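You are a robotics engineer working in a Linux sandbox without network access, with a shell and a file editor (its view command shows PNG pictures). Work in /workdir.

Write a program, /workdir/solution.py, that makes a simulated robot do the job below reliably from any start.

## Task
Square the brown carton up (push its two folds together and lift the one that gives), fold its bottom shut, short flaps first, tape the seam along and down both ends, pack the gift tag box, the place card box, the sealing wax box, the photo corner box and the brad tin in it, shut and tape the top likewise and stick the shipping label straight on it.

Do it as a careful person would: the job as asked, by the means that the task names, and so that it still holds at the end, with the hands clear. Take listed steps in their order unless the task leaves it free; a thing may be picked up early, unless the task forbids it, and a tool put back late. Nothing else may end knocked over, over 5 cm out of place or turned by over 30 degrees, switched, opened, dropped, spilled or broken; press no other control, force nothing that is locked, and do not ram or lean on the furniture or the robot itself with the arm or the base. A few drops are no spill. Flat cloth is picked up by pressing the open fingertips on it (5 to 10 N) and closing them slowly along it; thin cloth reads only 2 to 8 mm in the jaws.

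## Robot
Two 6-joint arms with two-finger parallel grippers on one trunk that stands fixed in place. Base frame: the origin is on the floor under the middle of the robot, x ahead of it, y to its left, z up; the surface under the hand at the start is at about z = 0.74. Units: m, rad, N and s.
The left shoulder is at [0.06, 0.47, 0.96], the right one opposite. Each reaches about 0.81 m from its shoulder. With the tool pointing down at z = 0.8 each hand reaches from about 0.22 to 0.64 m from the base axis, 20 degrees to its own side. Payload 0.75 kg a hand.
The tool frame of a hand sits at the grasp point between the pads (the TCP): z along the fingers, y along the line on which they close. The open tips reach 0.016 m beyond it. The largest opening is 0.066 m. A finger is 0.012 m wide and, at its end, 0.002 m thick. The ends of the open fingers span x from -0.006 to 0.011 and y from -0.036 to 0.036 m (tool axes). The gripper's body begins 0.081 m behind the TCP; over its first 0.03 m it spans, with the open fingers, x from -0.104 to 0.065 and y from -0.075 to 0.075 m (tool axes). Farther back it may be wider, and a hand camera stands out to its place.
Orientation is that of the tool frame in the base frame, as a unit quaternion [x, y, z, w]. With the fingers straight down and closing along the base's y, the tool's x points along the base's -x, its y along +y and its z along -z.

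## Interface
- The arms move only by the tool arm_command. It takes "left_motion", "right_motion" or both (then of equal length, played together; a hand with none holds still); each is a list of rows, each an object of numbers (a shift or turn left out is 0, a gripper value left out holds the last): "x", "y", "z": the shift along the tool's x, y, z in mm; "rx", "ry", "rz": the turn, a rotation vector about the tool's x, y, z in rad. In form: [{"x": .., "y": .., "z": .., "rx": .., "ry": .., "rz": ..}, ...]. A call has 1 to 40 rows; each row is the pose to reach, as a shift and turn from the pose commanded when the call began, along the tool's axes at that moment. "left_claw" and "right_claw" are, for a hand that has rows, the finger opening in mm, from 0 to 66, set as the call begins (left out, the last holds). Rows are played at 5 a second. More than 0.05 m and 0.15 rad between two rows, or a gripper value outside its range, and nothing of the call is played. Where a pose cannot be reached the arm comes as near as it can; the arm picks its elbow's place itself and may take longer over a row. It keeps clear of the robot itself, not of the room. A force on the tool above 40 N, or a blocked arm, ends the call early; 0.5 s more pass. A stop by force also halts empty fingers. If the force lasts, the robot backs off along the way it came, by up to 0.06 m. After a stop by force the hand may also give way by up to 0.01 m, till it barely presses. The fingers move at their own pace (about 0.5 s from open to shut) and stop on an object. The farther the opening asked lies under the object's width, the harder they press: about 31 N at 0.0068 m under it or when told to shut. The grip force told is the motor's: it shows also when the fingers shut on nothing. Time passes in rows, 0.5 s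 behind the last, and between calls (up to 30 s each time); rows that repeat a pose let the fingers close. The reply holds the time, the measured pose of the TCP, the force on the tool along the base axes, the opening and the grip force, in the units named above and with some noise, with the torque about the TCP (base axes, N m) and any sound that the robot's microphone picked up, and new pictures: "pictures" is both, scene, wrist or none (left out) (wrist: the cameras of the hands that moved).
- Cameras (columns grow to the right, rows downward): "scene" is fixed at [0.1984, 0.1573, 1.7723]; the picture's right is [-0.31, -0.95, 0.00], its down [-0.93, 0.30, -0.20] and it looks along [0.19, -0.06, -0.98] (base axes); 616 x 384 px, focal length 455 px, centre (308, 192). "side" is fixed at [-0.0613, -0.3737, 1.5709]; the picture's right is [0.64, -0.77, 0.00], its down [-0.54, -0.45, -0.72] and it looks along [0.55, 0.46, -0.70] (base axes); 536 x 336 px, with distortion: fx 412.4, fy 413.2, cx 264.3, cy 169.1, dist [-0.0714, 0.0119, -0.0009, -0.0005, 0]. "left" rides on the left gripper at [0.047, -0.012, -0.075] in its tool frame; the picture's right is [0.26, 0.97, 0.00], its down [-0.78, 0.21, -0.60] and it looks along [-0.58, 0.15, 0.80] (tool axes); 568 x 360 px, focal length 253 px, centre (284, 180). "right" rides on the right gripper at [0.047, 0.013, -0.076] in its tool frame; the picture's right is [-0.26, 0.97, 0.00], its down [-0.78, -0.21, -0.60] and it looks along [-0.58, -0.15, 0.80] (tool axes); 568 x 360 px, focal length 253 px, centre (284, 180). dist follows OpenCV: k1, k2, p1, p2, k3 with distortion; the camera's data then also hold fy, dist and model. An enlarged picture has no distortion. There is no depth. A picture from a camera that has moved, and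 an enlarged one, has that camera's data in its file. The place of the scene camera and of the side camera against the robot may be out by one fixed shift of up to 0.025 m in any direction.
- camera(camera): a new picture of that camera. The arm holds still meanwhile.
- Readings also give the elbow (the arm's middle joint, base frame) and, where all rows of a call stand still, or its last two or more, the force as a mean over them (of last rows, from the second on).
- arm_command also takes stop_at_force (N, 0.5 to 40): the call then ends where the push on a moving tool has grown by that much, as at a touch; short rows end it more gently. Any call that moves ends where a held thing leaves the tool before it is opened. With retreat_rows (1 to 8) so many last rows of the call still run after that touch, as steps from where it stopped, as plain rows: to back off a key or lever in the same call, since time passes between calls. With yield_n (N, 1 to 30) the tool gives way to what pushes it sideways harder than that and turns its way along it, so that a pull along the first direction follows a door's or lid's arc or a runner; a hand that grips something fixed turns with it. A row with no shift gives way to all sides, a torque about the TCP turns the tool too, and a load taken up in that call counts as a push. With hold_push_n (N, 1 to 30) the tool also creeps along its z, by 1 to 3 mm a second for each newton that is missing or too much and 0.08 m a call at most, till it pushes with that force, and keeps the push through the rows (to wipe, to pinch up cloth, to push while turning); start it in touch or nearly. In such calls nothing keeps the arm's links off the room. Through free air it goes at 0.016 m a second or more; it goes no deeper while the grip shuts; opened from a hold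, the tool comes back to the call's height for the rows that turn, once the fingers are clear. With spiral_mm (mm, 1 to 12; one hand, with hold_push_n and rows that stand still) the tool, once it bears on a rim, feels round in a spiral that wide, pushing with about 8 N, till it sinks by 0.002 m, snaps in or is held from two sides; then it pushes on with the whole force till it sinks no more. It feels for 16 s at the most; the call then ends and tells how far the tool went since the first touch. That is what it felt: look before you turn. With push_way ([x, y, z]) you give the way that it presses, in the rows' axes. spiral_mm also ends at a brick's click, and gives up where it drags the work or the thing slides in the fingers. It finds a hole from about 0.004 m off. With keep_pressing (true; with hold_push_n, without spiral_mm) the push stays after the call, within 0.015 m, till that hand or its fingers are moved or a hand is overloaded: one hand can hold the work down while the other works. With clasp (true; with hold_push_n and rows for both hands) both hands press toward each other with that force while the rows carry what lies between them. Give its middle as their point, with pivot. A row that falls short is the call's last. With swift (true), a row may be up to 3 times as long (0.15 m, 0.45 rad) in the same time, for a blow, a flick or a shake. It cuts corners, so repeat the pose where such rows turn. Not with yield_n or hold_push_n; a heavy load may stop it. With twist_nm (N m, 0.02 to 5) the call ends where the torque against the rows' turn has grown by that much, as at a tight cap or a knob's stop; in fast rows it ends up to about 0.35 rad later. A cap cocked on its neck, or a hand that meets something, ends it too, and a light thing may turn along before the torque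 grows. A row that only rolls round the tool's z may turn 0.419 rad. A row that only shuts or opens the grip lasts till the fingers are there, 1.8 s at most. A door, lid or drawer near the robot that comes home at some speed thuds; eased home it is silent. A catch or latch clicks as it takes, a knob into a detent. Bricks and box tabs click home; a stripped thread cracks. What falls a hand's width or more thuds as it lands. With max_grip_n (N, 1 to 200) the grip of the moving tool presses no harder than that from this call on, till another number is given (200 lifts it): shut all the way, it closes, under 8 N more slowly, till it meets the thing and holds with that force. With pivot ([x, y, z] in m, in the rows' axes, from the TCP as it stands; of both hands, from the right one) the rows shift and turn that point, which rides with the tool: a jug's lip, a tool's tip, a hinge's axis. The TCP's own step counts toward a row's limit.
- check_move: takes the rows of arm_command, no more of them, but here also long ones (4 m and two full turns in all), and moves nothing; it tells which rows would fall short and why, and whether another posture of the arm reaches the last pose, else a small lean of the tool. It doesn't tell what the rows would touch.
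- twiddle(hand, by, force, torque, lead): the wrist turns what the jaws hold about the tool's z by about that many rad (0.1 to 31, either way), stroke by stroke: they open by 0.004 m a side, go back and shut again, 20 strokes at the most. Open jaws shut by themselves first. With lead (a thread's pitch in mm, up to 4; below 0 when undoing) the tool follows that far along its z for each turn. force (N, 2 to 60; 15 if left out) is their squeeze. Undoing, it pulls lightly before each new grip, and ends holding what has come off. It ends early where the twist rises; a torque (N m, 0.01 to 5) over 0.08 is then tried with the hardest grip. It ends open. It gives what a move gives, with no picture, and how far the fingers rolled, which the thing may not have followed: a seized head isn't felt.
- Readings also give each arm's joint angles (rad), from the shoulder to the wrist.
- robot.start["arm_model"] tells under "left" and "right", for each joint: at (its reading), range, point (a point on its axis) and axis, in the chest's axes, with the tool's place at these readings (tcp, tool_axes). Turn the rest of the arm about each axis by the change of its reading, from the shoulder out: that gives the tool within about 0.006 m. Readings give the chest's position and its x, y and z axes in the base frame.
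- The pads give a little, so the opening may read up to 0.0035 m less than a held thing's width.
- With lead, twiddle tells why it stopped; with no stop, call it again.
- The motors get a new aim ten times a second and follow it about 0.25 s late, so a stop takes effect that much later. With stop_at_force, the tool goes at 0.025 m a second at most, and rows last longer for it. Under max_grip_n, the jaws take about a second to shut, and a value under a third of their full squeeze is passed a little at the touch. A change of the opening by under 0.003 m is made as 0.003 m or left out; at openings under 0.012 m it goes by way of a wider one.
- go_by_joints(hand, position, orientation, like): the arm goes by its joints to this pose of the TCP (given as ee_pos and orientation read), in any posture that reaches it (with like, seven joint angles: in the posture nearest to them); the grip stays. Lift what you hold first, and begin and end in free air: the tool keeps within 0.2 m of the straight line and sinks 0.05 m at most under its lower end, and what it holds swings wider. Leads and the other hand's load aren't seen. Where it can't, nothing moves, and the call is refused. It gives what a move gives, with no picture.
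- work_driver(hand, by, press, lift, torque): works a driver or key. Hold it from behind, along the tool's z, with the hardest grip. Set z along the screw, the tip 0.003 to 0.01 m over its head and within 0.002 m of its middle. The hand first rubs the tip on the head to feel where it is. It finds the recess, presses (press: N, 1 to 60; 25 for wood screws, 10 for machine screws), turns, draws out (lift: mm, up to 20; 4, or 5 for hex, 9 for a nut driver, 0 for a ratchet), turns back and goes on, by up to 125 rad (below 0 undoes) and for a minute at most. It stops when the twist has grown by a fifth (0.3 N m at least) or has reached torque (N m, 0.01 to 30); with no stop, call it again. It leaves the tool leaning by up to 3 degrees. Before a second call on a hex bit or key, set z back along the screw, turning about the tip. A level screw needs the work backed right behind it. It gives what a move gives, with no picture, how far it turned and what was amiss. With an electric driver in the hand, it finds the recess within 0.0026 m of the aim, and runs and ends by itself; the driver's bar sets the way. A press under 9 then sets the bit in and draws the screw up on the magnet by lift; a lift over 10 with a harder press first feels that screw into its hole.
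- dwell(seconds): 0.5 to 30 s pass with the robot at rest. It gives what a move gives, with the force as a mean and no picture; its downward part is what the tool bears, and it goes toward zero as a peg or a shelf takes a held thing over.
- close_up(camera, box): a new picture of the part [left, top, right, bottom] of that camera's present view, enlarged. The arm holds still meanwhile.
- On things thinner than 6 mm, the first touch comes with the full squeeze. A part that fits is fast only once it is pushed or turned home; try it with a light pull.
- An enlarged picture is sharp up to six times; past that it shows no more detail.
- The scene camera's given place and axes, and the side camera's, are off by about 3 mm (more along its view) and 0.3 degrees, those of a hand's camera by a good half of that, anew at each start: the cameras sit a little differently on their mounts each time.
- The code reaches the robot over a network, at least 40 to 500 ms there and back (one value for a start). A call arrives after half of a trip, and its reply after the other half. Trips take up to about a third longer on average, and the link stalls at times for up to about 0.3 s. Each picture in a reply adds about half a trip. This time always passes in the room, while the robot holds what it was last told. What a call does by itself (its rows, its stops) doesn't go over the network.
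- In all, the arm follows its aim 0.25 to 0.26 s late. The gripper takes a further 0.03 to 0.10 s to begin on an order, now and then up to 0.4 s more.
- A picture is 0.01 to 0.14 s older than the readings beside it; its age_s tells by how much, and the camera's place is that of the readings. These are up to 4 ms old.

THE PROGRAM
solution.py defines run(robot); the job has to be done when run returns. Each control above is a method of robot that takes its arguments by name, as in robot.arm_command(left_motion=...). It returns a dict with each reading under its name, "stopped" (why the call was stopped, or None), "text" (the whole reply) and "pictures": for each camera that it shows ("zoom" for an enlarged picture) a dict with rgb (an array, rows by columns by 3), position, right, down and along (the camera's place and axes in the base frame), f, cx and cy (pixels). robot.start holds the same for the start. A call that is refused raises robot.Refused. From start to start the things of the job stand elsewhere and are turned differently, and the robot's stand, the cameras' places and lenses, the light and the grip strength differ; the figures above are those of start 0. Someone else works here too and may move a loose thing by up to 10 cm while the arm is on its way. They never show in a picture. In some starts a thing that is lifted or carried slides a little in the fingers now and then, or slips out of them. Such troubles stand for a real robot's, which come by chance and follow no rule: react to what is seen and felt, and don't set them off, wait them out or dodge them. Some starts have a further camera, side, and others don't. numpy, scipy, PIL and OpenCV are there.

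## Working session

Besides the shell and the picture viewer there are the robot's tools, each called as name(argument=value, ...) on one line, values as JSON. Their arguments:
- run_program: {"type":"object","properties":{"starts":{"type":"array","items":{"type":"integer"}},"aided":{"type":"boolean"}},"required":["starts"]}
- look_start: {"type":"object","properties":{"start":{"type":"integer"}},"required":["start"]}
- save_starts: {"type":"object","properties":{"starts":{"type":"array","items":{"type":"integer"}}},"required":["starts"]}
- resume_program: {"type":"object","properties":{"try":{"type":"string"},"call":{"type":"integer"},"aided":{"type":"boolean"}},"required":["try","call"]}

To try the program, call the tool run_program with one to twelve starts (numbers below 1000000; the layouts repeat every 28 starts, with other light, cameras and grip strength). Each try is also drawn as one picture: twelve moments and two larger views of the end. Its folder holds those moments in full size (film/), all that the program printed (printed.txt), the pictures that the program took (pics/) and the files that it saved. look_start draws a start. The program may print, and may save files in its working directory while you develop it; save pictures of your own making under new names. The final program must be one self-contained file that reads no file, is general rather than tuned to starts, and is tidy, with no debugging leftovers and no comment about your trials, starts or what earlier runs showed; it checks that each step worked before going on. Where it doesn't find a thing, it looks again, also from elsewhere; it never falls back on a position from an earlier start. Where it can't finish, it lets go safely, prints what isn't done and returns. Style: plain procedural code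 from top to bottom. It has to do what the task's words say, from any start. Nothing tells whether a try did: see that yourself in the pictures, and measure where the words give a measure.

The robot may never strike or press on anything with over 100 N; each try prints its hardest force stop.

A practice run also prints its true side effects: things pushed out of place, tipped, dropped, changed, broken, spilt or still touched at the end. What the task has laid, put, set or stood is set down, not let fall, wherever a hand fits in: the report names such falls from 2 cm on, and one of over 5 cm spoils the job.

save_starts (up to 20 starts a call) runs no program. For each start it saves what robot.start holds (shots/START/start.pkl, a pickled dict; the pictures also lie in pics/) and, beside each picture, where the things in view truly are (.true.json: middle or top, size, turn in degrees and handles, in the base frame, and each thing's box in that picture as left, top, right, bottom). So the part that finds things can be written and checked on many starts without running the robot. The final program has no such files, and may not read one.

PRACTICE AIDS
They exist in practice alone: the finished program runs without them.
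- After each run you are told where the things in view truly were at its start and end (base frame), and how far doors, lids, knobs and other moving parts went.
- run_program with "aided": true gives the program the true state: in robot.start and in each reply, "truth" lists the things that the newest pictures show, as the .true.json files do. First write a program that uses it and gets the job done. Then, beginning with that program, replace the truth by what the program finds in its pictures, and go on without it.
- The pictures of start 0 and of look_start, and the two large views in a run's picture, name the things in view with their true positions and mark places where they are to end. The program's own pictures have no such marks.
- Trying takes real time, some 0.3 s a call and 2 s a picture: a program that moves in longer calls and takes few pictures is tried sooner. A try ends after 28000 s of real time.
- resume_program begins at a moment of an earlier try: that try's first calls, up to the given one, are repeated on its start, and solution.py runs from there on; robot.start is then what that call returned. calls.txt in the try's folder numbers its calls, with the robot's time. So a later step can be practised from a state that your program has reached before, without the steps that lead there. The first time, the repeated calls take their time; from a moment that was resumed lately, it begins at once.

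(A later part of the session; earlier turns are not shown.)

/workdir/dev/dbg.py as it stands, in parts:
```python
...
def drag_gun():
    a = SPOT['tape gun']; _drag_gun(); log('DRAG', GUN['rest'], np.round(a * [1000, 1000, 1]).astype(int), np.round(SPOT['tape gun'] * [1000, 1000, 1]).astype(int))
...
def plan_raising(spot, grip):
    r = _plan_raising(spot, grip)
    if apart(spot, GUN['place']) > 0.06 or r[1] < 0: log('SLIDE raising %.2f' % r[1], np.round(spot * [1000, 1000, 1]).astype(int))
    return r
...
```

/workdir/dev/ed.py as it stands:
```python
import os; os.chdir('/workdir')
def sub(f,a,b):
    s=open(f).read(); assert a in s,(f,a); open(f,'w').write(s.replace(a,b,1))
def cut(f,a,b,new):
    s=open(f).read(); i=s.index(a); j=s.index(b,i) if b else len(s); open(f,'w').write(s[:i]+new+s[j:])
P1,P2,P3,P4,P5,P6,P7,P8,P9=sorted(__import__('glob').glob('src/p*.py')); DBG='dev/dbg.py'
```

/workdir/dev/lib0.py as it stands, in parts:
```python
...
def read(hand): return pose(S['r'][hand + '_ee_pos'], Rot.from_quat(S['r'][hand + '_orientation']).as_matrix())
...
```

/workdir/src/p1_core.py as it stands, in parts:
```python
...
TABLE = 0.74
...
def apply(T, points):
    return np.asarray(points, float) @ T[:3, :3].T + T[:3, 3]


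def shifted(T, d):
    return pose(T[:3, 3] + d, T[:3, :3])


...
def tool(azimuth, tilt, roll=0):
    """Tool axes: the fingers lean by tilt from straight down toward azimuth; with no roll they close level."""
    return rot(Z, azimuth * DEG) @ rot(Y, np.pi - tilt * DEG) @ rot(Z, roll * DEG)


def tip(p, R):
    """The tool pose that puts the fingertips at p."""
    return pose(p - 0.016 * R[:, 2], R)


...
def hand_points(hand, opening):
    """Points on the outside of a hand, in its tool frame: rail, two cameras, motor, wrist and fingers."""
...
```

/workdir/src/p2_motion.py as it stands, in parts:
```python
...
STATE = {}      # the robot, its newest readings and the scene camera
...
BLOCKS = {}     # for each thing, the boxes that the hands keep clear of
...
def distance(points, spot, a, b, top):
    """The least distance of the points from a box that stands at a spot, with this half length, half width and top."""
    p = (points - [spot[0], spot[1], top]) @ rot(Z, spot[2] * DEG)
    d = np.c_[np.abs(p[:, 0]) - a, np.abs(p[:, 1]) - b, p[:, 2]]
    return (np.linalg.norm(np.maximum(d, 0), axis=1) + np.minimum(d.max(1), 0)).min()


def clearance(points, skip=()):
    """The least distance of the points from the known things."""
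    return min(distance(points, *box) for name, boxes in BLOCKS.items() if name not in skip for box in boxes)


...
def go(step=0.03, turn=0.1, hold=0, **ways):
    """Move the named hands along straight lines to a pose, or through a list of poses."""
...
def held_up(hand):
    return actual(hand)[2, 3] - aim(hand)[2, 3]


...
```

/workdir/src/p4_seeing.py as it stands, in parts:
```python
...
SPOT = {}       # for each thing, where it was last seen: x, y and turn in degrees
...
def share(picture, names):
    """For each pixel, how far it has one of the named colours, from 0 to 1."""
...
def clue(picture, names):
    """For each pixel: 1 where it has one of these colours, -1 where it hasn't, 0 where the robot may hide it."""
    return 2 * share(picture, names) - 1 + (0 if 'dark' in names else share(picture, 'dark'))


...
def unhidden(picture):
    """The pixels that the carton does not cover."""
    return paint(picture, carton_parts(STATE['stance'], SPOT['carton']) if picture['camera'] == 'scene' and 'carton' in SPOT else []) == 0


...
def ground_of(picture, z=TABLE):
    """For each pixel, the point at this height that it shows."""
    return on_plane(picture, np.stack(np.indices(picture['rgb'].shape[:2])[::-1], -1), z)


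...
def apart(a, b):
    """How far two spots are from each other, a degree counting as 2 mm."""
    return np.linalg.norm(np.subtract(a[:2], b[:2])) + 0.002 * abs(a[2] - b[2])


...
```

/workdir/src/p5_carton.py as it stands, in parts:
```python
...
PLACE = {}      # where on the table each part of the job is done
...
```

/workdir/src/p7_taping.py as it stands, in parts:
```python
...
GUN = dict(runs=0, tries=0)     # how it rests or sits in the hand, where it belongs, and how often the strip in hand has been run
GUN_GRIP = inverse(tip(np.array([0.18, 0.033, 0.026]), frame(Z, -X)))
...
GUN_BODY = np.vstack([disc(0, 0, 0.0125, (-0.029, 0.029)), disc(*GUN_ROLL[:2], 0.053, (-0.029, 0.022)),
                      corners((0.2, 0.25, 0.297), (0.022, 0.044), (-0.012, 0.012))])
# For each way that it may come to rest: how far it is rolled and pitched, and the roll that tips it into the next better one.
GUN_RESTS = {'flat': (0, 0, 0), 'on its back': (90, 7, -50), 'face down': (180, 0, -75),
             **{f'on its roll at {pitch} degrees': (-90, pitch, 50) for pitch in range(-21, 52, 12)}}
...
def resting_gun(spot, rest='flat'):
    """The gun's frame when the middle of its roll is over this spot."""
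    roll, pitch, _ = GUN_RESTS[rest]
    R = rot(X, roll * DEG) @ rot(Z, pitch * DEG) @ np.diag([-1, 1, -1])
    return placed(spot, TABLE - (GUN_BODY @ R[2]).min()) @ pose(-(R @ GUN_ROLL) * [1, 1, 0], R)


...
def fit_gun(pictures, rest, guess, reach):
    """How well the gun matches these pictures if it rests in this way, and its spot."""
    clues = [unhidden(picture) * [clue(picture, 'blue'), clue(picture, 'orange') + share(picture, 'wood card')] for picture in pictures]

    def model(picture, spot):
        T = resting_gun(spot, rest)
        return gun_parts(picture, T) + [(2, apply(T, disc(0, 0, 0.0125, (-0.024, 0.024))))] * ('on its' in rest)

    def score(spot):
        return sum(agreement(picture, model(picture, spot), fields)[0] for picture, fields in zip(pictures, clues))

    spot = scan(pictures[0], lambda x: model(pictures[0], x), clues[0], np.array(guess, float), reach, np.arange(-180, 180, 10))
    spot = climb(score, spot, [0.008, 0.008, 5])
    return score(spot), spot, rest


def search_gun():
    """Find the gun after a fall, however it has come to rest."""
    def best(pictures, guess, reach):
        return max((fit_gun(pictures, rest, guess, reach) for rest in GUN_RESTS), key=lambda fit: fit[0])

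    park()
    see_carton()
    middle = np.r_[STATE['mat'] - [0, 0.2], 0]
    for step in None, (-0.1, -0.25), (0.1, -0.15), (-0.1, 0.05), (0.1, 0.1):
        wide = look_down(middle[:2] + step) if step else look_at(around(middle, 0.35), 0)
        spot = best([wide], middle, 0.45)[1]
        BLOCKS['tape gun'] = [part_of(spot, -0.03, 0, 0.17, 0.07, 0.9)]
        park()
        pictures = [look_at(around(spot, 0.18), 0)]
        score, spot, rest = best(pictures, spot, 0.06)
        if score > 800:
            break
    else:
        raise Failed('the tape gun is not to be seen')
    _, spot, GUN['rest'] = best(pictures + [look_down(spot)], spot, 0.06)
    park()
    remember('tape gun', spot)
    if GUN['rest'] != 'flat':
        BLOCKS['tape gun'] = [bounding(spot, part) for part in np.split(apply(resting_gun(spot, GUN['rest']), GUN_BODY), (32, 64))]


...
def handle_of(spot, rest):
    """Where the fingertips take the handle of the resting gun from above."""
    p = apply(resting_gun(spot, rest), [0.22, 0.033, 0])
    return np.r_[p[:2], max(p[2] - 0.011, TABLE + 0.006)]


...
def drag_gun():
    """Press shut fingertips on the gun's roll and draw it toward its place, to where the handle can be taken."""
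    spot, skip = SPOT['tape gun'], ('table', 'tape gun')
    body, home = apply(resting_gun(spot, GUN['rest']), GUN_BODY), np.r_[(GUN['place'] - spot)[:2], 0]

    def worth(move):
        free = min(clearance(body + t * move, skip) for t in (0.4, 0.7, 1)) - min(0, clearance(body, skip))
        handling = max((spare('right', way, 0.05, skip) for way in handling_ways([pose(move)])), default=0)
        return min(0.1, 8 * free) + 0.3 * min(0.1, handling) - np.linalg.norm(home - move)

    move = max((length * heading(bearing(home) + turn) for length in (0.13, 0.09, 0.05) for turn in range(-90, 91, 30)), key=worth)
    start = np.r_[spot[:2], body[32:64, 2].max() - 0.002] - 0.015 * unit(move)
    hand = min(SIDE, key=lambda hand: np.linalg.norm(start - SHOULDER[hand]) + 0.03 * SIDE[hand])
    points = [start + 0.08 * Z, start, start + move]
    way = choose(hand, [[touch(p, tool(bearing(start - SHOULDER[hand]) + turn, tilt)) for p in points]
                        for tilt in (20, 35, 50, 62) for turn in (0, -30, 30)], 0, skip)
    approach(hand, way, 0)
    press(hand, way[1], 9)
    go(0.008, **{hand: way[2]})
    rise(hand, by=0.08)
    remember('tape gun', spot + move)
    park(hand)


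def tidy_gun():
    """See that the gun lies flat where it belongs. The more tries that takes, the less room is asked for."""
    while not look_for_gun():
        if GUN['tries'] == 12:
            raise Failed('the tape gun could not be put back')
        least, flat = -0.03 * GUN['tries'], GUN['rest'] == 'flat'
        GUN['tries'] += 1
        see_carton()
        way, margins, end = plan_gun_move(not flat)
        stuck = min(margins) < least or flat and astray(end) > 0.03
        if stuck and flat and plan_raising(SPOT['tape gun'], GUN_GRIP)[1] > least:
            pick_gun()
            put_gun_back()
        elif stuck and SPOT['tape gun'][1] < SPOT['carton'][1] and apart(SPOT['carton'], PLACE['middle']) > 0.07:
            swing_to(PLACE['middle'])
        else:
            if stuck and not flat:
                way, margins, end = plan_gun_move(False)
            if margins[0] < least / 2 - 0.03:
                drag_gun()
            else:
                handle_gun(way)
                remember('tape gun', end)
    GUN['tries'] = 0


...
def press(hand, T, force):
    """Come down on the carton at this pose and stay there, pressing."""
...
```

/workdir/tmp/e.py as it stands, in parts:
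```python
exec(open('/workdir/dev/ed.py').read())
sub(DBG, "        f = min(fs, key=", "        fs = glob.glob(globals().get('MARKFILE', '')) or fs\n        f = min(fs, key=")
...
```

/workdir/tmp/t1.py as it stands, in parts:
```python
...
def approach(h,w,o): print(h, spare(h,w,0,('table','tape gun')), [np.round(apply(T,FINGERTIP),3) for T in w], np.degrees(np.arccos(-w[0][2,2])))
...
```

```bash
cd /workdir && cat src/p1_core.py src/p2_motion.py src/p9_run.py
```

```text
"""Square a carton up, tape its bottom, pack it, tape its top and label it, with two arms."""
import cv2
import numpy as np
from scipy import ndimage
from scipy.optimize import minimize
from scipy.spatial.transform import Rotation


class Failed(Exception):
    """A step could not be done as planned."""


# ------------------------------------------------------------------ geometry

X, Y, Z = np.eye(3)
DEG = np.pi / 180
TABLE = 0.74


def unit(v):
    return np.asarray(v, float) / np.linalg.norm(v)


def rot(axis, angle):
    """The turn about a unit axis."""
    x, y, z = axis
    K = np.array([[0, -z, y], [z, 0, -x], [-y, x, 0]])
    return np.eye(3) + np.sin(angle) * K + (1 - np.cos(angle)) * K @ K


def turn_by(v):
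    return Rotation.from_rotvec(v).as_matrix()


def turn_of(R):
    return Rotation.from_matrix(R).as_rotvec()


def frame(z, x):
    """Axes with this z, and with x as near as can be to the given one."""
    z = unit(z)
    x = unit(x - z * (z @ x))
    return np.c_[x, np.cross(z, x), z]


def pose(p, R=np.eye(3)):
    T = np.eye(4)
    T[:3, :3], T[:3, 3] = R, p
    return T


def inverse(T):
    return pose(-T[:3, :3].T @ T[:3, 3], T[:3, :3].T)


def apply(T, points):
    return np.asarray(points, float) @ T[:3, :3].T + T[:3, 3]


def shifted(T, d):
    return pose(T[:3, 3] + d, T[:3, :3])


def between(A, B, t):
    return pose(A[:3, 3] + t * (B[:3, 3] - A[:3, 3]), A[:3, :3] @ turn_by(t * turn_of(A[:3, :3].T @ B[:3, :3])))


def gap(A, B):
    """Distance and angle between two poses."""
    return np.linalg.norm(B[:3, 3] - A[:3, 3]), np.arccos(np.clip((np.sum(A[:3, :3] * B[:3, :3]) - 1) / 2, -1, 1))


def heading(degrees):
    return np.array([np.cos(degrees * DEG), np.sin(degrees * DEG), 0])


def bearing(v):
    return np.arctan2(v[1], v[0]) / DEG


def wrap(value, period):
    return (value + period / 2) % period - period / 2


def placed(spot, z=0.0):
    """The frame of a thing that stands at spot = (x, y, turn in degrees)."""
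    return pose([spot[0], spot[1], z], rot(Z, spot[2] * DEG))


def tool(azimuth, tilt, roll=0):
    """Tool axes: the fingers lean by tilt from straight down toward azimuth; with no roll they close level."""
    return rot(Z, azimuth * DEG) @ rot(Y, np.pi - tilt * DEG) @ rot(Z, roll * DEG)


def tip(p, R):
    """The tool pose that puts the fingertips at p."""
    return pose(p - 0.016 * R[:, 2], R)


def touch(p, R):
    """The tool pose that puts the shut fingertips over p, with their lowest corner at its height."""
    return tip(p - (corners((-0.004, 0.008), (-0.002, 0.002), (0,)) @ R[2]).min() * Z, R)


def corners(x, y, z):
    return np.array([[a, b, c] for a in x for b in y for c in z], float)


def shell(x, y, z, step=0.02):
    """Points all over the faces of a box."""
    grid = corners(*[np.linspace(a, b, int(np.ceil((b - a) / step)) + 1) for a, b in (x, y, z)])
    return grid[np.isin(grid[:, 0], x) | np.isin(grid[:, 1], y) | np.isin(grid[:, 2], z)]


# ------------------------------------------------------------------ kinematics

SIDE = {'left': 1, 'right': -1}
SHOULDER = {hand: np.array([0.06, 0.47 * side, 0.96]) for hand, side in SIDE.items()}
UPPER, FORE, HAND, UPRIGHT = 0.3058, 0.3, 0.1998, 1.3748
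LIMITS = np.array([[-3.054, 3.054], [-1.815, 1.221], [0.035, 3.106], [-3.054, 3.054], [-1.832, 2.199], [-3.054, 3.054]])
FLANGE = rot(Y, np.pi / 2)
MOUNT = {hand: np.eye(4) for hand in SIDE}      # how each arm truly stands against its drawing


def links(hand, q):
    """A point on each joint's axis, the axes, and the tool's pose, as the robot itself reckons them."""
    m, shoulder = -SIDE[hand], SHOULDER[hand]
    A = rot(Z, m * q[0])
    elbow = shoulder + A @ rot(Y, q[1] - UPRIGHT)[:, 0] * UPPER
    B = A @ rot(Y, q[1] + q[2] - np.pi / 2)
    wrist = elbow + B[:, 0] * FORE
    C = B @ rot(X, m * q[3]) @ rot(Y, q[4])
    R = C @ rot(X, m * q[5]) @ FLANGE
    points = np.array([shoulder, shoulder, elbow, wrist, wrist, wrist])
    axes = np.array([m * Z, A[:, 1], A[:, 1], m * B[:, 0], C[:, 1], m * C[:, 0]])
    return points, axes, pose(wrist + R[:, 2] * HAND, R)


def nominal(hand, q):
    return links(hand, q)[2]


def forward(hand, q):
    return MOUNT[hand] @ nominal(hand, q)


def wrist_of(T):
    return T[:3, 3] - T[:3, 2] * HAND


def postures(hand, T):
    """Both sets of joint angles that give this pose; none where it is out of reach."""
    m, T = -SIDE[hand], inverse(MOUNT[hand]) @ T
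    d = wrist_of(T) - SHOULDER[hand]
    r = np.linalg.norm(d)
    if not 0.05 < r < UPPER + FORE - 0.001:
        return []
    yaw, rise = np.arctan2(d[1], d[0]), np.arcsin(d[2] / r)
    lift = UPRIGHT - rise - np.arccos((UPPER ** 2 + r * r - FORE ** 2) / (2 * UPPER * r))
    bend = np.pi / 2 - rise + np.arccos((FORE ** 2 + r * r - UPPER ** 2) / (2 * FORE * r)) - lift
    M = (rot(Z, yaw) @ rot(Y, lift + bend - np.pi / 2)).T @ T[:3, :3] @ FLANGE.T
    pitch = np.arccos(np.clip(M[0, 0], -1, 1))
    return [np.array([m * yaw, lift, bend, m * np.arctan2(s * M[1, 0], -s * M[2, 0]), s * pitch,
                      m * np.arctan2(s * M[0, 1], s * M[0, 2])]) for s in (1, -1)]


def nearest(hand, T, near):
    """The joint angles for this pose that follow on from near."""
    found = postures(hand, T)
    if not found:
        raise Failed(f'the {hand} hand cannot reach {np.round(T[:3, 3], 2)}')
    for q in found:
        q[[3, 5]] = near[[3, 5]] + wrap(q - near, 2 * np.pi)[[3, 5]]
    return min(found, key=lambda q: np.abs(q - near).sum())


def slack(q):
    """How far the joints are from their ends."""
    return min((q - LIMITS[:, 0]).min(), (LIMITS[:, 1] - q).min())


def hand_points(hand, opening):
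    """Points on the outside of a hand, in its tool frame: rail, two cameras, motor, wrist and fingers."""
    y = -0.012 * SIDE[hand]
    parts = [shell((-0.022, 0.022), (-0.075, 0.075), (-0.1, -0.072), 0.03),
             shell((0.036, 0.062), (y - 0.018, y + 0.018), (-0.09, -0.066), 0.04),
             shell((-0.098, -0.065), (-0.022, 0.022), (-0.135, -0.098), 0.04),
             shell((-0.122, -0.098), (-0.022, 0.022), (-0.135, -0.115), 0.05),
             shell((-0.07, 0.036), (-0.03, 0.03), (-0.15, -0.113), 0.04),
             shell((-0.035, 0.035), (-0.035, 0.035), (-0.235, -0.15), 0.04)]
    for z in (0.016, 0.004, -0.012, -0.03, -0.046, -0.06):
        t = min(1, (0.016 - z) / 0.062)
        outer = opening / 2 + 0.002 + 0.023 * t
        parts.append(corners((-0.004 - 0.023 * t, 0.008 + 0.019 * t), (-outer, outer), (z,)))
    return np.vstack(parts)


# ------------------------------------------------------------------ the arms

STATE = {}      # the robot, its newest readings and the scene camera
ARM = {}        # for each hand: calibration, aim, command and what it bears
BLOCKS = {}     # for each thing, the boxes that the hands keep clear of

HOME = np.array([-0.85, -0.3, 2.0, 0.0, 1.25, 0.0])
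STIFFNESS = np.array([110, 106, 150, 30, 60, 20.])
# A joint's lag in degrees: constant, per N m of weight, friction, and friction per N m.
LAG = np.array([[0.05, 0, 0.15, 0], [0.2, 0.1, 0.5, 0.068], [0.15, 0.025, 0.4, 0.016],
                [0, 0.2, 0.2, 0], [0, 0.2, 0.22, 0], [0, 0, 0.25, 0]])
LAG_SPREAD = np.array([[0.1, 0, 0.05, 0], [0.2, 0.06, 0.1, 0.015], [0.2, 0.04, 0.1, 0.01],
                       [0.15, 0.2, 0.08, 0], [0.15, 0.2, 0.08, 0], [0.2, 0, 0.1, 0]])
FINGERTIP = np.array([0, 0, 0.016])
NO_FORCE = (FINGERTIP, np.zeros(3))


def call(control, **arguments):
    reply = getattr(STATE['robot'], control)(**arguments)
    STATE['readings'].update(reply)
    return reply


def joints(hand):
    return np.delete(STATE['readings'][hand + '_joint angles'], 2)


def width(hand):
    return STATE['readings'][hand + '_width']


def actual(hand):
    """Where the tool truly is: the joint readings, put right by the calibration."""
    return forward(hand, joints(hand) + ARM[hand]['offset'])


def fingertip(hand):
    return apply(actual(hand), FINGERTIP)


def aim(hand):
    return forward(hand, ARM[hand]['q'])


def begin(robot):
    STATE.update(robot=robot, readings=dict(robot.start), doubts=[])
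    for hand in SIDE:
        q = joints(hand)
        ARM[hand] = dict(offset=np.zeros(6), q=q, way=np.zeros(6), bias=np.zeros(6), lag=LAG.copy(), seen=[],
                         command=nominal(hand, q), load=NO_FORCE, push=NO_FORCE, held=np.zeros((0, 3)), opening=0.066)
    BLOCKS['table'] = [((0.9, 0, 0), 0.8, 2.0, TABLE)]
    BLOCKS['trunk'] = [((-0.2, 0, 0), 0.37, 0.62, 0.833)] + [((*s[:2], 0), 0.075, 0.075, 1.0) for s in SHOULDER.values()]


def distance(points, spot, a, b, top):
    """The least distance of the points from a box that stands at a spot, with this half length, half width and top."""
    p = (points - [spot[0], spot[1], top]) @ rot(Z, spot[2] * DEG)
    d = np.c_[np.abs(p[:, 0]) - a, np.abs(p[:, 1]) - b, p[:, 2]]
    return (np.linalg.norm(np.maximum(d, 0), axis=1) + np.minimum(d.max(1), 0)).min()


def clearance(points, skip=()):
    """The least distance of the points from the known things."""
    return min(distance(points, *box) for name, boxes in BLOCKS.items() if name not in skip for box in boxes)


def room(hand, poses, opening=None, skip=()):
    """The least clearance of a hand, with what it holds, over these poses."""
    points = np.vstack([hand_points(hand, ARM[hand]['opening'] if opening is None else opening), ARM[hand]['held']])
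    return clearance(np.vstack([apply(T, points) for T in poses]), skip)


def sag(hand, way):
    """How far the fingertips sink for each metre that they are held back while pushing this way."""
    points, axes, T = links(hand, ARM[hand]['q'])
    levers = np.cross(axes, apply(T, FINGERTIP) - points)
    give = levers.T @ (levers @ way / STIFFNESS)
    return give[2] / (give @ way)


def torques(hand, q):
    """The joint torques from the arm's own weight, and those from what the hand bears and pushes."""
    points, axes, T = links(hand, q)

    def of(p, force):
        return np.einsum('ij,ij->i', np.cross(p - points, force), axes)

    own = (of(points[0] + 0.7 * (points[2] - points[0]), -7.8 * Z) * [1, 1, 0, 0, 0, 0]
           + of((points[2] + points[3]) / 2, -10.9 * Z) * [1, 1, 1, 0, 0, 0] + of(apply(T, [-0.013, 0, -0.115]), -11 * Z))
    return own, sum(of(apply(T, p), -force) for p, force in (ARM[hand]['load'], ARM[hand]['push']))


def lag_terms(hand):
    arm = ARM[hand]
    own, outer = torques(hand, arm['q'])
    return np.c_[np.ones(6), own, -arm['way'], -arm['way'] * np.abs(own + outer)], outer / STIFFNESS


def command_for(hand, q):
    """Take q as the new aim and give the joint angles to ask for, allowing for sag, friction and pushing."""
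    arm = ARM[hand]
    arm['way'] = np.clip(arm['way'] + (q - arm['q']) / (0.25 * DEG), -1, 1)
    arm['q'] = q
    terms, give = lag_terms(hand)
    return q - arm['offset'] - (terms * arm['lag']).sum(1) * DEG - give + arm['bias']


def learn_lag(hand, before, asked):
    """Refit the lag of the joints that have just made a free move."""
    arm = ARM[hand]
    if arm['push'][1].any():
        return
    q = joints(hand)
    terms, give = lag_terms(hand)
    error = (q - asked - give) / DEG
    usable = (np.abs(q - before) > 0.7 * DEG) & (np.abs(arm['way']) > 0.99) & (np.abs(error - (terms * arm['lag']).sum(1)) < 1.5)
    usable[[3, 5]] &= abs(q[4]) > 0.3
    arm['seen'] = arm['seen'][-99:] + [(terms * usable[:, None], error * usable)]
    weight = 4 * 0.97 ** np.arange(len(arm['seen']))[::-1]
    for j in range(6):
        A = np.array([t[j] for t, _ in arm['seen']])
        left = (np.array([e[j] for _, e in arm['seen']]) - A @ LAG[j]) * weight
        A = A * LAG_SPREAD[j] * weight[:, None]
        arm['lag'][j] = LAG[j] + LAG_SPREAD[j] * np.linalg.solve(A.T @ A + np.eye(4), A.T @ left)


def push(hand, force, at=FINGERTIP):
    """From the next move on, the hand presses with this force at this point of the tool."""
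    ARM[hand]['push'] = (np.asarray(at, float), np.asarray(force, float))


def hop(hand, q, last_resort=False):
    """Go to these joint angles in one move by the joints."""
    arm = ARM[hand]
    kept, before = dict(arm), joints(hand)
    arm['bias'] = np.zeros(6)
    asked = np.clip(command_for(hand, q), LIMITS[:, 0] + 0.01, LIMITS[:, 1] - 0.01)
    T = nominal(hand, asked)
    try:
        reply = call('go_by_joints', hand=hand, position=T[:3, 3].tolist(), like=np.insert(asked, 2, 0).tolist(),
                     orientation=Rotation.from_matrix(T[:3, :3]).as_quat().tolist())
    except STATE['robot'].Refused:
        arm.update(kept)
        if np.abs(q - arm['q']).max() < 0.3:
            if last_resort:
                raise Failed(f'the {hand} arm found no way') from None
            return play({hand: np.linspace(arm['q'], q, 5)[1:]})
        hop(hand, (arm['q'] + q) / 2, last_resort)
        return hop(hand, q, last_resort)
    arm['command'] = T
    if reply['stopped']:
        halted(hand)
        if 'held thing' not in reply['stopped']:
            raise Failed(reply['stopped'])
        return hop(hand, q, last_resort)
    learn_lag(hand, before, asked)


def halted(hand):
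    """After a stop, the aim is where the arm has come to."""
    q = joints(hand)
    ARM[hand].update(q=q + ARM[hand]['offset'], way=np.zeros(6), command=nominal(hand, q))


def travel(hand, goal, skip=()):
    """Go to these joint angles through free air, raising the arm on the way as far as it needs."""
    start = ARM[hand]['q']
    ways = []
    for lift in (0, 0.15, 0.3, 0.5, 0.7):
        up = np.array([0, lift, 0, 0, 0, 0])
        stops = [start, start - up, goal - up, goal] if lift else [start, goal]
        path = np.vstack([np.linspace(a, b, int(np.abs(b - a).max() / 0.08) + 2) for a, b in zip(stops, stops[1:])])
        free = room(hand, [forward(hand, q) for q in path], skip=skip)
        ways.append((free - 0.01 * lift, stops))
        if free > min(0.04, room(hand, [aim(hand), forward(hand, goal)], skip=skip) - 0.004):
            break
    stops = max(ways, key=lambda way: way[0])[1]
    for a, b in zip(stops, stops[1:]):
        for q in np.linspace(a, b, int(np.abs(b - a).max() / 1.8) + 2)[1:]:
            hop(hand, q)


def play(paths, hold=0, **options):
    """Follow joint paths of equal length by rows, with one hand or both."""
    paths = {hand: list(path) + [path[-1]] * hold for hand, path in paths.items()}
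    before = {hand: joints(hand) for hand in paths}
    rows = {hand: [ARM[hand]['command']] for hand in paths}
    count = len(next(iter(paths.values())))
    for i in range(count):
        asked = {hand: command_for(hand, path[i]) for hand, path in paths.items()}
        ends = {hand: nominal(hand, q) for hand, q in asked.items()}
        n = 1 + int(max(np.max(np.divide(gap(rows[hand][-1], T), (0.048, 0.145))) for hand, T in ends.items()))
        for hand, T in ends.items():
            rows[hand] += [between(rows[hand][-1], T, (k + 1) / n) for k in range(n)]
    for first in range(1, len(next(iter(rows.values()))), 40):
        motions = {}
        for hand in paths:
            steps = [inverse(ARM[hand]['command']) @ T for T in rows[hand][first:first + 40]]
            motions[hand + '_motion'] = [dict(zip(('x', 'y', 'z', 'rx', 'ry', 'rz'),
                                                  np.r_[1000 * D[:3, 3], turn_of(D[:3, :3])].tolist())) for D in steps]
        reply = call('arm_command', **motions, **options)
        for hand in paths:
            ARM[hand]['command'] = rows[hand][first:first + 40][-1]
        STATE['sounds'] = STATE.get('sounds', '') + ' '.join(s for s in reply['text'].split('\n') if s.startswith('heard'))
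        if reply['stopped'] or 'short by' in reply['text']:
            return carry_on(paths, reply['stopped'], options)
    for hand in paths:
        learn_lag(hand, before[hand], asked[hand])


def carry_on(paths, stopped, options):
    """After a call has ended early: give up if a hand met something, else take up the paths again."""
    for hand in paths:
        halted(hand)
    if stopped and 'held thing' not in stopped:
        for hand in paths:
            push(hand, np.zeros(3))
            hop(hand, ARM[hand]['q'], True)
        raise Failed(stopped)
    apart = sum(np.array([np.add(*gap(aim(hand), forward(hand, q))) for q in path]) for hand, path in paths.items())
    nearest_row = min(int(np.argmin(apart)) + 1, len(apart) - 1)
    for hand, path in paths.items():
        hop(hand, path[nearest_row], True)
    if nearest_row + 1 < len(apart):
        play({hand: path[nearest_row + 1:] for hand, path in paths.items()}, **options)


def trace(starts, ways, step=0.03, turn=0.1):
    """Joint paths, in time with each other, along straight lines through the poses of each hand."""
    count = max(len(way) for way in ways.values())
    ways = {hand: [forward(hand, starts[hand])] + list(way) + [way[-1]] * (count - len(way)) for hand, way in ways.items()}
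    paths = {hand: [starts[hand]] for hand in ways}
    for i in range(count):
        n = 1 + int(max(np.max(np.divide(gap(way[i], way[i + 1]), (step, turn))) for way in ways.values()) - 1e-3)
        for hand, way in ways.items():
            for k in range(n):
                paths[hand].append(nearest(hand, between(way[i], way[i + 1], (k + 1) / n), paths[hand][-1]))
    return {hand: np.array(path[1:]) for hand, path in paths.items()}


def go(step=0.03, turn=0.1, hold=0, **ways):
    """Move the named hands along straight lines to a pose, or through a list of poses."""
    ways = {hand: [way] if isinstance(way, np.ndarray) else way for hand, way in ways.items()}
    paths = trace({hand: ARM[hand]['q'] for hand in ways}, ways, step, turn)
    for hand, path in paths.items():
        if min(slack(q - ARM[hand]['offset']) for q in path) < 0:
            raise Failed(f'a joint of the {hand} arm would come to its end')
    play(paths, hold)


def together(stations):
    """Turn a list of {hand: pose} into {hand: list of poses}."""
    return {hand: [station[hand] for station in stations] for hand in stations[0]}


def ease(hand, way):
    """The best posture to begin this way in, and how well the arm gets through it: below 0, it doesn't."""
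    stretch = 6 * (0.598 - max(np.linalg.norm(wrist_of(T) - SHOULDER[hand]) for T in way))
    options = []
    for start in postures(hand, way[0]):
        try:
            path = trace({hand: start}, {hand: way}, 0.06, 0.25)[hand]
        except Failed:
            break
        score = min(min(slack(q - ARM[hand]['offset']) for q in path) - 0.04, np.abs(path[:, 4]).min() - 0.15, stretch, 0.25)
        options.append((score - 0.003 * np.abs(start - ARM[hand]['q']).max(), start))
    return max(options, key=lambda option: option[0], default=(min(stretch, -0.04), None))


def spare(hand, way, opening=None, skip=()):
    """How much a hand has to spare on this way, in its joints and in room: below 0, it doesn't get through."""
    return min(ease(hand, way)[0], 8 * room(hand, way, opening, skip))


def choose(hand, ways, opening=None, skip=(), enough=0.08):
    """The first of these ways that the hand has enough to spare on, else the best of them."""
    rated = []
    for way in ways:
        rated.append((spare(hand, way, opening, skip), way))
        if rated[-1][0] >= enough:
            break
    return max(rated, key=lambda option: option[0])[1]


def best_plan(margins, starts, steps):
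    """The values that leave the most to spare in all the margins, searched from the best of the starts."""
    def tightness(x):
        return np.log(np.exp(-np.clip(margins(x), -2, 2) / 0.02).sum())

    start = np.array(min(starts, key=tightness), float)
    simplex = start + np.vstack([np.zeros(len(steps)), np.diag(steps)])
    return minimize(tightness, start, method='Nelder-Mead', options=dict(initial_simplex=simplex, maxfev=25 * len(steps))).x


def approach(hand, way, opening=None, skip=()):
    """Travel to the first of these poses, in a posture from which the others can be reached."""
    start = ease(hand, way)[1]
    if start is None:
        raise Failed(f'the {hand} hand cannot reach {np.round(way[0][:3, 3], 2)}')
    travel(hand, start, skip)
    if opening is not None:
        jaws(**{hand: opening})


def held_up(hand):
    return actual(hand)[2, 3] - aim(hand)[2, 3]


def blocked(hand):
    """Whether the hand has come to rest on something on its way down."""
    return held_up(hand) > 0.009


def settle(*hands):
    """Take out what is left between aim and actual place. A hand that turns out to rest on something is not pressed on it."""
    for _ in range(3):
        hands = [hand for hand in hands if gap(actual(hand), aim(hand))[0] > 0.0015 and not blocked(hand)]
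        if not hands:
            return
        before = {hand: (held_up(hand), ARM[hand]['bias']) for hand in hands}
        for hand in hands:
            arm = ARM[hand]
            error = arm['q'] - joints(hand) - arm['offset']
            error = np.clip(error, -DEG, DEG) * (np.abs(error) > 0.1 * DEG)
            arm['bias'] = arm['bias'] + error
            arm['way'] = np.where(error != 0, np.sign(error), arm['way'])
        play({hand: [ARM[hand]['q']] for hand in hands})
        for hand, (high, bias) in before.items():
            if high > 0.004 and held_up(hand) > 0.8 * high:
                ARM[hand]['bias'] = bias
                hands.remove(hand)


def let_down(step, **goals):
    """Come down to these poses; the last few millimetres by the shoulders alone, which stop the most exactly.

    A hand that hardly follows has come to rest on something, and is not pressed on it."""
    def lower(hand, by):
        ARM[hand]['bias'] = ARM[hand]['bias'] + np.eye(6)[1] * by / np.linalg.norm((goals[hand][:3, 3] - SHOULDER[hand])[:2])

    def over(hand):
        return (fingertip(hand) - apply(goals[hand], FINGERTIP))[2]

    for hand in goals:
        lower(hand, -0.003)
    go(step, **goals)
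    high = list(goals)
    for _ in range(3):
        steps = {hand: min(over(hand), 0.005) for hand in high if 0.0006 < over(hand) < 0.008}
        if not steps:
            return
        before = {hand: over(hand) for hand in steps}
        for hand, by in steps.items():
            lower(hand, by)
        play({hand: [ARM[hand]['q']] for hand in steps})
        for hand, by in steps.items():
            if by > 0.002 and before[hand] - over(hand) < 0.3 * by:
                lower(hand, -by)
                high.remove(hand)


def jaws(**openings):
    """Set the named hands' openings, in m."""
    for hand, opening in openings.items():
        ARM[hand]['opening'] = opening
    play({hand: [ARM[hand]['q']] for hand in openings}, 2, **{hand + '_claw': 1000 * w for hand, w in openings.items()})


def park(*hands):
    for hand in hands or SIDE:
        if np.abs(ARM[hand]['q'] - HOME).max() > 0.01:
            travel(hand, HOME)


# ------------------------------------------------------------------ the job

STEPS = [(calibrate, 'calibrating'), (look_round, 'finding the things'), (square_up, 'squaring the carton up'),
         (stand_on_top, 'standing it on its top'), (fold_shut, 'folding its bottom shut'), (lay_strip, 'taping its bottom from one end'),
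         (turn_round, 'turning it round'), (lay_strip, 'taping its bottom from the other end'), (stand_upright, 'standing it upright'),
         (pack, 'packing it'), (fold_shut, 'folding its top shut'), (lay_strip, 'taping its top from one end'),
         (turn_round, 'turning it round'), (lay_strip, 'taping its top from the other end'), (stick_label, 'sticking the label on'),
         (tidy_gun, 'putting the tape gun back')]


def get_clear(hand, by):
    """Raise a hand: straight up where the arm can, else by its shoulder."""
    try:
        rise(hand, by=by)
    except Failed:
        hop(hand, ARM[hand]['q'] - [0, 2 * by, 0, 0, 0, 0])


def let_go():
    """After a mishap: stop pressing, put down what the hands hold, and take them away."""
    for hand in SIDE:
        push(hand, np.zeros(3))
        halted(hand)
    for hand in 'right', 'left':
        if len(ARM[hand]['held']) and hand == 'left':
            get_clear(hand, max(0.02, OVER_FLAPS + 0.07 - aim(hand)[2, 3]))
            put_thing_down()
        elif len(ARM[hand]['held']):
            get_clear(hand, 0.06)
            if 'pinch' not in STATE:
                put_gun_back()
        elif gap(aim(hand), forward(hand, HOME))[0] > 0.05:
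            if width(hand) > ARM[hand]['opening'] + 0.004:
                jaws(**{hand: min(width(hand) + 0.02, 0.066)})
            get_clear(hand, np.clip(1 - aim(hand)[2, 3], 0.02, 0.14))
        park(hand)


def attempt(step):
    """Do a step. Gives the reason if it fails."""
    try:
        step()
    except Exception as why:
        return str(why) or type(why).__name__


def run(robot):
    begin(robot)
    for number, (step, _) in enumerate(STEPS):
        for _ in range(6):
            trouble = attempt(step)
            if not trouble:
                break
            for _ in range(3):
                if not attempt(let_go):
                    break
        else:
            print(f'Stopped, as {trouble}. Not done: ' + ', '.join(name for _, name in STEPS[number:]) + '.')
            break
    for doubt in STATE['doubts']:
        print(f'Perhaps not done: {doubt}.')
```

```bash
cd /workdir && cp -r src src_bak_175 && cat > tmp/e1.py <<'EOF'
exec(open('/workdir/dev/ed.py').read())
sub(P7, "'face down': (180, 0, -75)", "'face down': (180, 0, 85)")
sub(P7, """    clues = [unhidden(picture) * [clue(picture, 'blue'), clue(picture, 'orange') + share(picture, 'wood card')] for picture in pictures]
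""", """    clues = [(unhidden(picture) & (ground_of(picture, 0.77)[..., 0] > STATE['mat'][0] - 0.3))
             * [clue(picture, 'blue'), clue(picture, 'orange') + share(picture, 'wood card')] for picture in pictures]
""")
sub(P7, "        if score > 800:", "        if score > 500:")
sub(P7, """    ways = []
    for tilt in 0, 25, -25:
        for flip in 0, 180:
            grasp = tip(handle_of(SPOT['tape gun'], GUN['rest']), tool(SPOT['tape gun'][2] + flip, tilt))
            hand = apply(grasp, hand_points('right', 0.05))
            if min(distance(hand, *box) for box in BLOCKS['tape gun'][:-1]) > 0.003:
                way = [shifted(T @ grasp, max(0, TABLE + 0.003 - apply(T, hand)[:, 2].min()) * Z) for T in moves]
""", """    spot, rest, ways = SPOT['tape gun'], GUN['rest'], []
    body = apply(resting_gun(spot, rest), GUN_BODY)
    for tilt in 0, 25, -25:
        for flip in 0, 180:
            grasp = tip(handle_of(spot, rest), tool(spot[2] + flip, tilt))
            hand = apply(grasp, hand_points('right', 0.05))
            if min(distance(hand, *box) for box in BLOCKS['tape gun'][:-1]) > 0.003:
                lowest = [min(apply(T, hand)[:, 2].min() - 0.003, apply(T, body)[:, 2].min() + 0.005) for T in moves]
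                way = [shifted(T @ grasp, max(0, TABLE - z) * Z) for T, z in zip(moves, lowest)]
""")
sub(P7, """    approach(hand, way, 0)
    press(hand, way[1], 9)
    go(0.008, **{hand: way[2]})
""", """    approach(hand, way, 0)
    for up in np.arange(0.04, -0.001, -0.005):
        go(**{hand: shifted(way[1], up * Z)})
        if held_up(hand) > 0.006:
            break
    press(hand, shifted(way[1], (up + held_up(hand)) * Z), 9)
    go(0.008, **{hand: way[2]})
""")
sub(P7, """        if stuck and flat and plan_raising(SPOT['tape gun'], GUN_GRIP)[1] > least:
""", """        propped = clearance(apply(resting_gun(SPOT['tape gun'], GUN['rest']), GUN_BODY), ('table', 'tape gun', 'leaflet')) < -0.003
        if propped and GUN['tries'] % 2:
            drag_gun()
        elif stuck and flat and plan_raising(SPOT['tape gun'], GUN_GRIP)[1] > least:
""")
sub(P7, """        elif stuck and SPOT['tape gun'][1] < SPOT['carton'][1] and apart(SPOT['carton'], PLACE['middle']) > 0.07:
""", """        elif stuck and GUN['tries'] < 3 and SPOT['tape gun'][1] < SPOT['carton'][1] and apart(SPOT['carton'], PLACE['middle']) > 0.07:
""")
EOF
python3 tmp/e1.py && (echo "SEED = 0"; cat tmp/drop.py) > tmp/extra.py && ./mk && cat mk && ls runs | tail -5 && cat dev/dbg.py | head -150
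```

```text
#!/bin/bash
# ./mk final | ./mk [until: stage name or number of steps]   (dev build; resume finds its mark by the clock)
cd /workdir
if [ "$1" = final ]; then cat src/p*.py > solution.py
else cat src/p*.py dev/dbg.py > solution.py; [ -f tmp/extra.py ] && cat tmp/extra.py >> solution.py; echo "UNTIL = '$1'" >> solution.py; fi
python3 -m py_compile solution.py && python3 -m pyflakes solution.py 2>/dev/null | grep -v "imported but unused\|redefinition" | head; true
cat src/p*.py | grep -oE "^(def [a-z_]+|[A-Z_]+ =)" | sort | uniq -d | sed 's/^/DUPLICATE /'
175_start127
175_start128
175_start129
175_start130
175_start131


# ================================================================== development overlay
import pickle, os, glob, time, traceback, json
from PIL import Image
np.set_printoptions(precision=3, suppress=True, linewidth=220, legacy='1.25')
DEV = dict(calls=0, truth={}, pics=[], shows=[], t0=time.time(), stage='')
_call, _take, _fit_carton, _find, _play, _hop = call, take, fit_carton, find, play, hop
def clock(): return STATE['readings'].get('clock', 0)
def log(*a):
    with open('log.txt', 'a') as f: print('%4.0f' % clock(), *a, file=f)
    if str(a[0]) in ('FAILED', 'DONE'): print(*a)
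def call(control, **k):
    DEV['calls'] += 1
    try: r = _call(control, **k)
    except STATE['robot'].Refused as e:
        DEV['calls'] -= 1; log('REFUSED', control, k.get('hand'), str(e)[:150], np.round(joints(k.get('hand', 'right')), 2), np.round(k.get('like', []), 2)); raise
    for t in r.get('truth') or []: DEV['truth'][t['name']] = dict(t, when=DEV['calls'])
    if r.get('stopped'): log('STOP', control, r['stopped'][:75], *[f"{h[0]} {np.round(apply(actual(h), FINGERTIP) * 1000).astype(int)} F{np.round(r[h + '_wrist_force']).astype(int)}" for h in SIDE])
    elif 'short by' in r.get('text', ''): log('SHORT', [s for s in r['text'].split('\n') if 'short by' in s][0][:110])
    for s in r.get('text', '').split('\n'):
        if s.startswith('heard'): log(s[:70])
    return r
def take(name, box=None):
    p = _take(name, box); p['n'] = len(DEV['pics']); DEV['last'] = p
    DEV['pics'].append(dict({k: v for k, v in p.items() if k != 'rgb'}, jpg=cv2.imencode('.webp', p['rgb'], [cv2.IMWRITE_WEBP_QUALITY, 98])[1], stage=DEV['stage'], clock=clock(), tools={h: actual(h) for h in SIDE}, spots=dict(SPOT)))
    return p
def show(p, parts, text):
    im = p['rgb'].copy()
    if parts:
        L = paint(p, parts); im[cv2.dilate(L, np.ones((2, 2), np.uint8)) != cv2.erode(L, np.ones((2, 2), np.uint8))] = (255, 0, 255)
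    cv2.putText(im, f"{p.get('n')} t{clock():.0f} {text}", (4, 22), 0, 0.7, (255, 255, 0), 2)
    DEV['shows'].append(1); Image.fromarray(im).save('show_%03d.jpg' % len(DEV['shows']), quality=88)
def fresh(name):
    t = DEV['truth'].get(name); return t if t and t['when'] >= DEV['calls'] - 1 else None
def flaps():
    return {n.split()[2][0] + n.split()[3][0]: round(t['now']) for n, t in DEV['truth'].items() if n.endswith(('flap', 'left wall')) and fresh(n) and abs(t.get('now', 0)) > 3}
def fit_carton(pictures, stance, guess, reach, swing):
    x, m, tot = _fit_carton(pictures, stance, guess, reach, swing); t = fresh('brown carton')
    log('carton', pictures[0]['n'], stance, np.round(x[:2] * 1000).astype(int), np.round(x[2], 1), np.round(x[3:]).astype(int), 'm%.2f' % m, 'd', np.round((x - guess)[:2] * 1000).astype(int), flaps() or '')
    show(pictures[0], carton_parts(stance, x), stance); return x, m, tot
def find(name, picture, guess, reach=0.0, swing=0):
    s, m = _find(name, picture, guess, reach, swing)
    if reach < 0.1 or m < 0.45 or DEV['stage'] != 'look_round' or name in ITEMS:
        if DEV['stage'] != 'look_round' or m < 0.45 or name in ('tape gun', 'label', 'tray'):
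            log(name, picture['camera'], picture['n'], np.round(s[:2] * 1000).astype(int), np.round(s[2], 1), 'm%.2f' % m)
            show(picture, [(k, apply(placed(s), q)) for k, q in shape_of(name)[0]], name)
    return s, m
def play(paths, hold=0, **o):
    _play(paths, hold, **o)
    with open('moves.txt', 'a') as f:
        for h in paths: print('%6.1f' % clock(), DEV['calls'], h[0], np.round(apply(aim(h), FINGERTIP) * 1000).astype(int), 'err', np.round((apply(actual(h), FINGERTIP) - apply(aim(h), FINGERTIP)) * 1000, 1), 'push', np.round(ARM[h]['push'][1], 0), 'F', np.round(STATE['readings'][h + '_wrist_force']), 'w%.1f' % (width(h) * 1000), file=f)
def true_gun():
    t = DEV['truth'].get('blue tape gun')
    if not t or t['when'] < DEV['calls'] - 3: return None
    T = inverse(actual('right')); c, h = [apply(T, p) for p in (t['centre'], t['handles'][0])]
    f = lambda x: np.r_[apply(gripped(x), [0.1405, 0.0505, 0]) - c, apply(gripped(x), [0.235, 0.033, 0]) - h]
    from scipy.optimize import least_squares
    return least_squares(f, np.zeros(4)).x
_see_grip, _contrast = see_grip, contrast
_turn_over = turn_over
def turn_over(*a): log('turn_over', a[0], a[6:]); _turn_over(*a)
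def grip_log(tag):
    x = true_gun(); T = actual('right'); c = SPOT['carton']; F = inverse(pose(on_top(c, 0, 0, 0), rot(Z, c[2] * DEG)))
    log(tag, 'F%.0f' % STATE['readings']['right_grip_force'], 'seat', np.round(GUN['seat'], 1), 'w%.1f' % (width('right') * 1000), 'roller', np.round(apply(F, (T @ gripped(GUN['seat']))[:3, 3]) * 1000).astype(int), *([] if x is None else ['true', np.round(x, 1), np.round(apply(F, (T @ gripped(x))[:3, 3]) * 1000).astype(int)]))
    return x
def see_grip():
    r = _see_grip(); x = grip_log('grip %d' % (len(DEV['pics']) - 2)); p = DEV['last']; show(p, gun_parts(p, actual('right') @ gripped(GUN['seat'])), 'gun')
    if x is not None: DEV['pics'][-2].update(truth=x, width=width('right'))
    return r
_fit_gun = fit_gun
def fit_gun(pictures, rest, guess, reach):
    r = _fit_gun(pictures, rest, guess, reach); DEV.setdefault('gunfits', []).append(r)
    if rest == list(GUN_RESTS)[-1]: log('fit_gun', [p['n'] for p in pictures], *[(f[2][-14:], int(f[0]), np.round(f[1] * [1000, 1000, 1]).astype(int).tolist()) for f in sorted(DEV.pop('gunfits'), key=lambda f: -f[0])[:2]])
    return r
_drag_gun = drag_gun
def drag_gun():
    a = SPOT['tape gun']; _drag_gun(); log('DRAG', GUN['rest'], np.round(a * [1000, 1000, 1]).astype(int), np.round(SPOT['tape gun'] * [1000, 1000, 1]).astype(int))
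_nudge = nudge
def nudge(hand, start, move, name): log('NUDGE', name, np.round(start * 1000).astype(int), np.round(move * 1000).astype(int)); _nudge(hand, start, move, name)
_plan_gun_move, _plan_raising = plan_gun_move, plan_raising
def plan_gun_move(t): r = _plan_gun_move(t); log('SLIDE', GUN['rest'], 'tip' * t, np.round(r[1], 2), np.round(SPOT['tape gun'] * [1000, 1000, 1]).astype(int), np.round(r[2] * [1000, 1000, 1]).astype(int)); return r
def plan_raising(spot, grip):
    r = _plan_raising(spot, grip)
    if apart(spot, GUN['place']) > 0.06 or r[1] < 0: log('SLIDE raising %.2f' % r[1], np.round(spot * [1000, 1000, 1]).astype(int))
    return r
def watch():
    if DEV['truth']: show(look_at(apply(actual('right') @ gripped(GUN['seat']), GUN_BODY), 0.02), None, 'watch')
    grip_log('watch')
def contrast(p, places):
    c = _contrast(p, places); v = (np.linalg.norm(c, axis=1) > 0.045) & (c[:, 2] > -0.33) if p['camera'] == 'scene' else c[:, 1] < -0.13; log('taped', p['camera'], p['n'], v.mean(1))
    show(p, [(1, np.array([on_top(SPOT['carton'], a, c, u) for a, u in (places[0], places[-1]) for c in (-0.024, 0.024)]))], 'tape %s' % v.mean(1)); return c
def peek(points, text='', margin=0.03): show(look_at(np.atleast_2d(points), margin), None, text)
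_settle = settle
def settle(*h):
    _settle(*h)
    if DEV['stage'] == 'stick_label' and len(ARM['right']['held']):
        p = look_at(around(label_place(SPOT['carton']), 0.09, 0.93), 0); DEV['pics'][-1].update(hover=STATE['pinch'], label=fresh('shipping label')); show(p, None, 'hover'); log('hover', p['n'], STATE['pinch'])
_fit = fit
def fit(name, pictures, guess, reach, swing):
    r = _fit(name, pictures, guess, reach, swing)
    if swing == 180:
        DEV.setdefault('fits', []).append('%s %d/%.2f' % (REST[name][-4:], r[2], r[1]))
        if REST[name] == 'on its end': log('fits', name[:5], [p['n'] for p in pictures], *DEV.pop('fits'))
    return r
_search_thing = search_thing
def search_thing(name):
    _search_thing(name); t = DEV['truth'].get(name); log('FOUND', name, REST[name], np.round(SPOT[name] * [1000, 1000, 1]).astype(int), *([np.round(np.array(t['centre']) * 1000).astype(int), t['yaw']] if t else []))
    show(DEV['last'], [(1, apply(placed(SPOT[name]), shape_of(name)[0][0][1]))], 'FOUND ' + REST[name])
KEEP = ['REST', 'STATE', 'ARM', 'BLOCKS', 'CAMERA', 'MOUNT', 'SPOT', 'PLACE'] + [n for n in ('GUN', 'PACKED') if n in globals()]
def mark(name):
    robot = STATE.pop('robot'); os.makedirs('marks', exist_ok=True)
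    for c in CAMERA.values():
        if 'whole' in c: c['whole'].pop('shares', None)
    STATE['readings'].pop('pictures', None)
    pickle.dump(({k: globals()[k] for k in KEEP}, DEV['calls']), open(f'marks/{clock():07.1f}_{name}.pkl', 'wb')); STATE['robot'] = robot
    log('MARK', name, 'call', DEV['calls'], 'real %.0f' % (time.time() - DEV['t0']))
def attempt(step):
    try: step()
    except Exception as why:
        log('FAILED', DEV['stage'], step.__name__, type(why).__name__, str(why)[:80], [f'{f.name}:{f.lineno}' for f in traceback.extract_tb(why.__traceback__)][1:]); return str(why)
def run(robot):
    begin(robot); first = 0; names = [s.__name__ for s, _ in STEPS]; names = [n + (str(names[:i].count(n) + 1) if n in names[:i] else '') for i, n in enumerate(names)]
    if robot.start.get('clock', 1) > 0:
        fs = [f for f in glob.glob('/workdir/runs/1*/marks/*.pkl') if abs(float(os.path.basename(f)[:7]) - robot.start['clock']) < 6 and f.split('/')[3] >= '113']
        fs = glob.glob(globals().get('MARKFILE', '')) or fs
        f = min(fs, key=lambda f: sum(np.abs(np.subtract(pickle.load(open(f, 'rb'))[0]['STATE']['readings'][k], robot.start[k])).sum() * w for k, w in (('left_joint angles', 100), ('right_joint angles', 100), ('clock', 0.2))) + 0.05 * pickle.load(open(f, 'rb'))[1])
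        saved, DEV['calls'] = pickle.load(open(f, 'rb')); RESUME = (0, os.path.basename(f)[8:-4])
        for k, v in saved.items(): globals()[k].update(v)
        STATE['robot'] = robot; GUN.setdefault('tries', 0); STATE.setdefault('doubts', []); STATE['readings'].update(robot.start); first = names.index(RESUME[1]) if RESUME[1] in names else int(saved['STATE'].get('next', 4)); log('resumed', f, robot.start.get('clock'))
    if 'MARKFILE' in globals():
        for h in SIDE: halted(h)
        park()
    try:
        if 'experiment' in globals(): return experiment()
        for (step, _), name in zip(STEPS[first:], names[first:]):
            DEV['stage'] = name
            if name == UNTIL or UNTIL.isdigit() and names.index(name) >= first + int(UNTIL): break
            if name != 'calibrate': mark(name)
            for _ in range(6):
                if not attempt(step): break
                for _ in range(3):
                    if not attempt(let_go): break
            else: return
            if step.__name__ == 'calibrate': log('offsets', *[np.round(ARM[h]['offset'] / DEG, 1) for h in SIDE], 'mat', STATE['mat'])
        else: DEV['stage'] = 'end'; STATE['next'] = len(STEPS)
        mark(DEV['stage'])
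        log('DONE', STATE['doubts'])
    finally:
        pickle.dump(DEV['pics'], open('pics.pkl', 'wb'))
```

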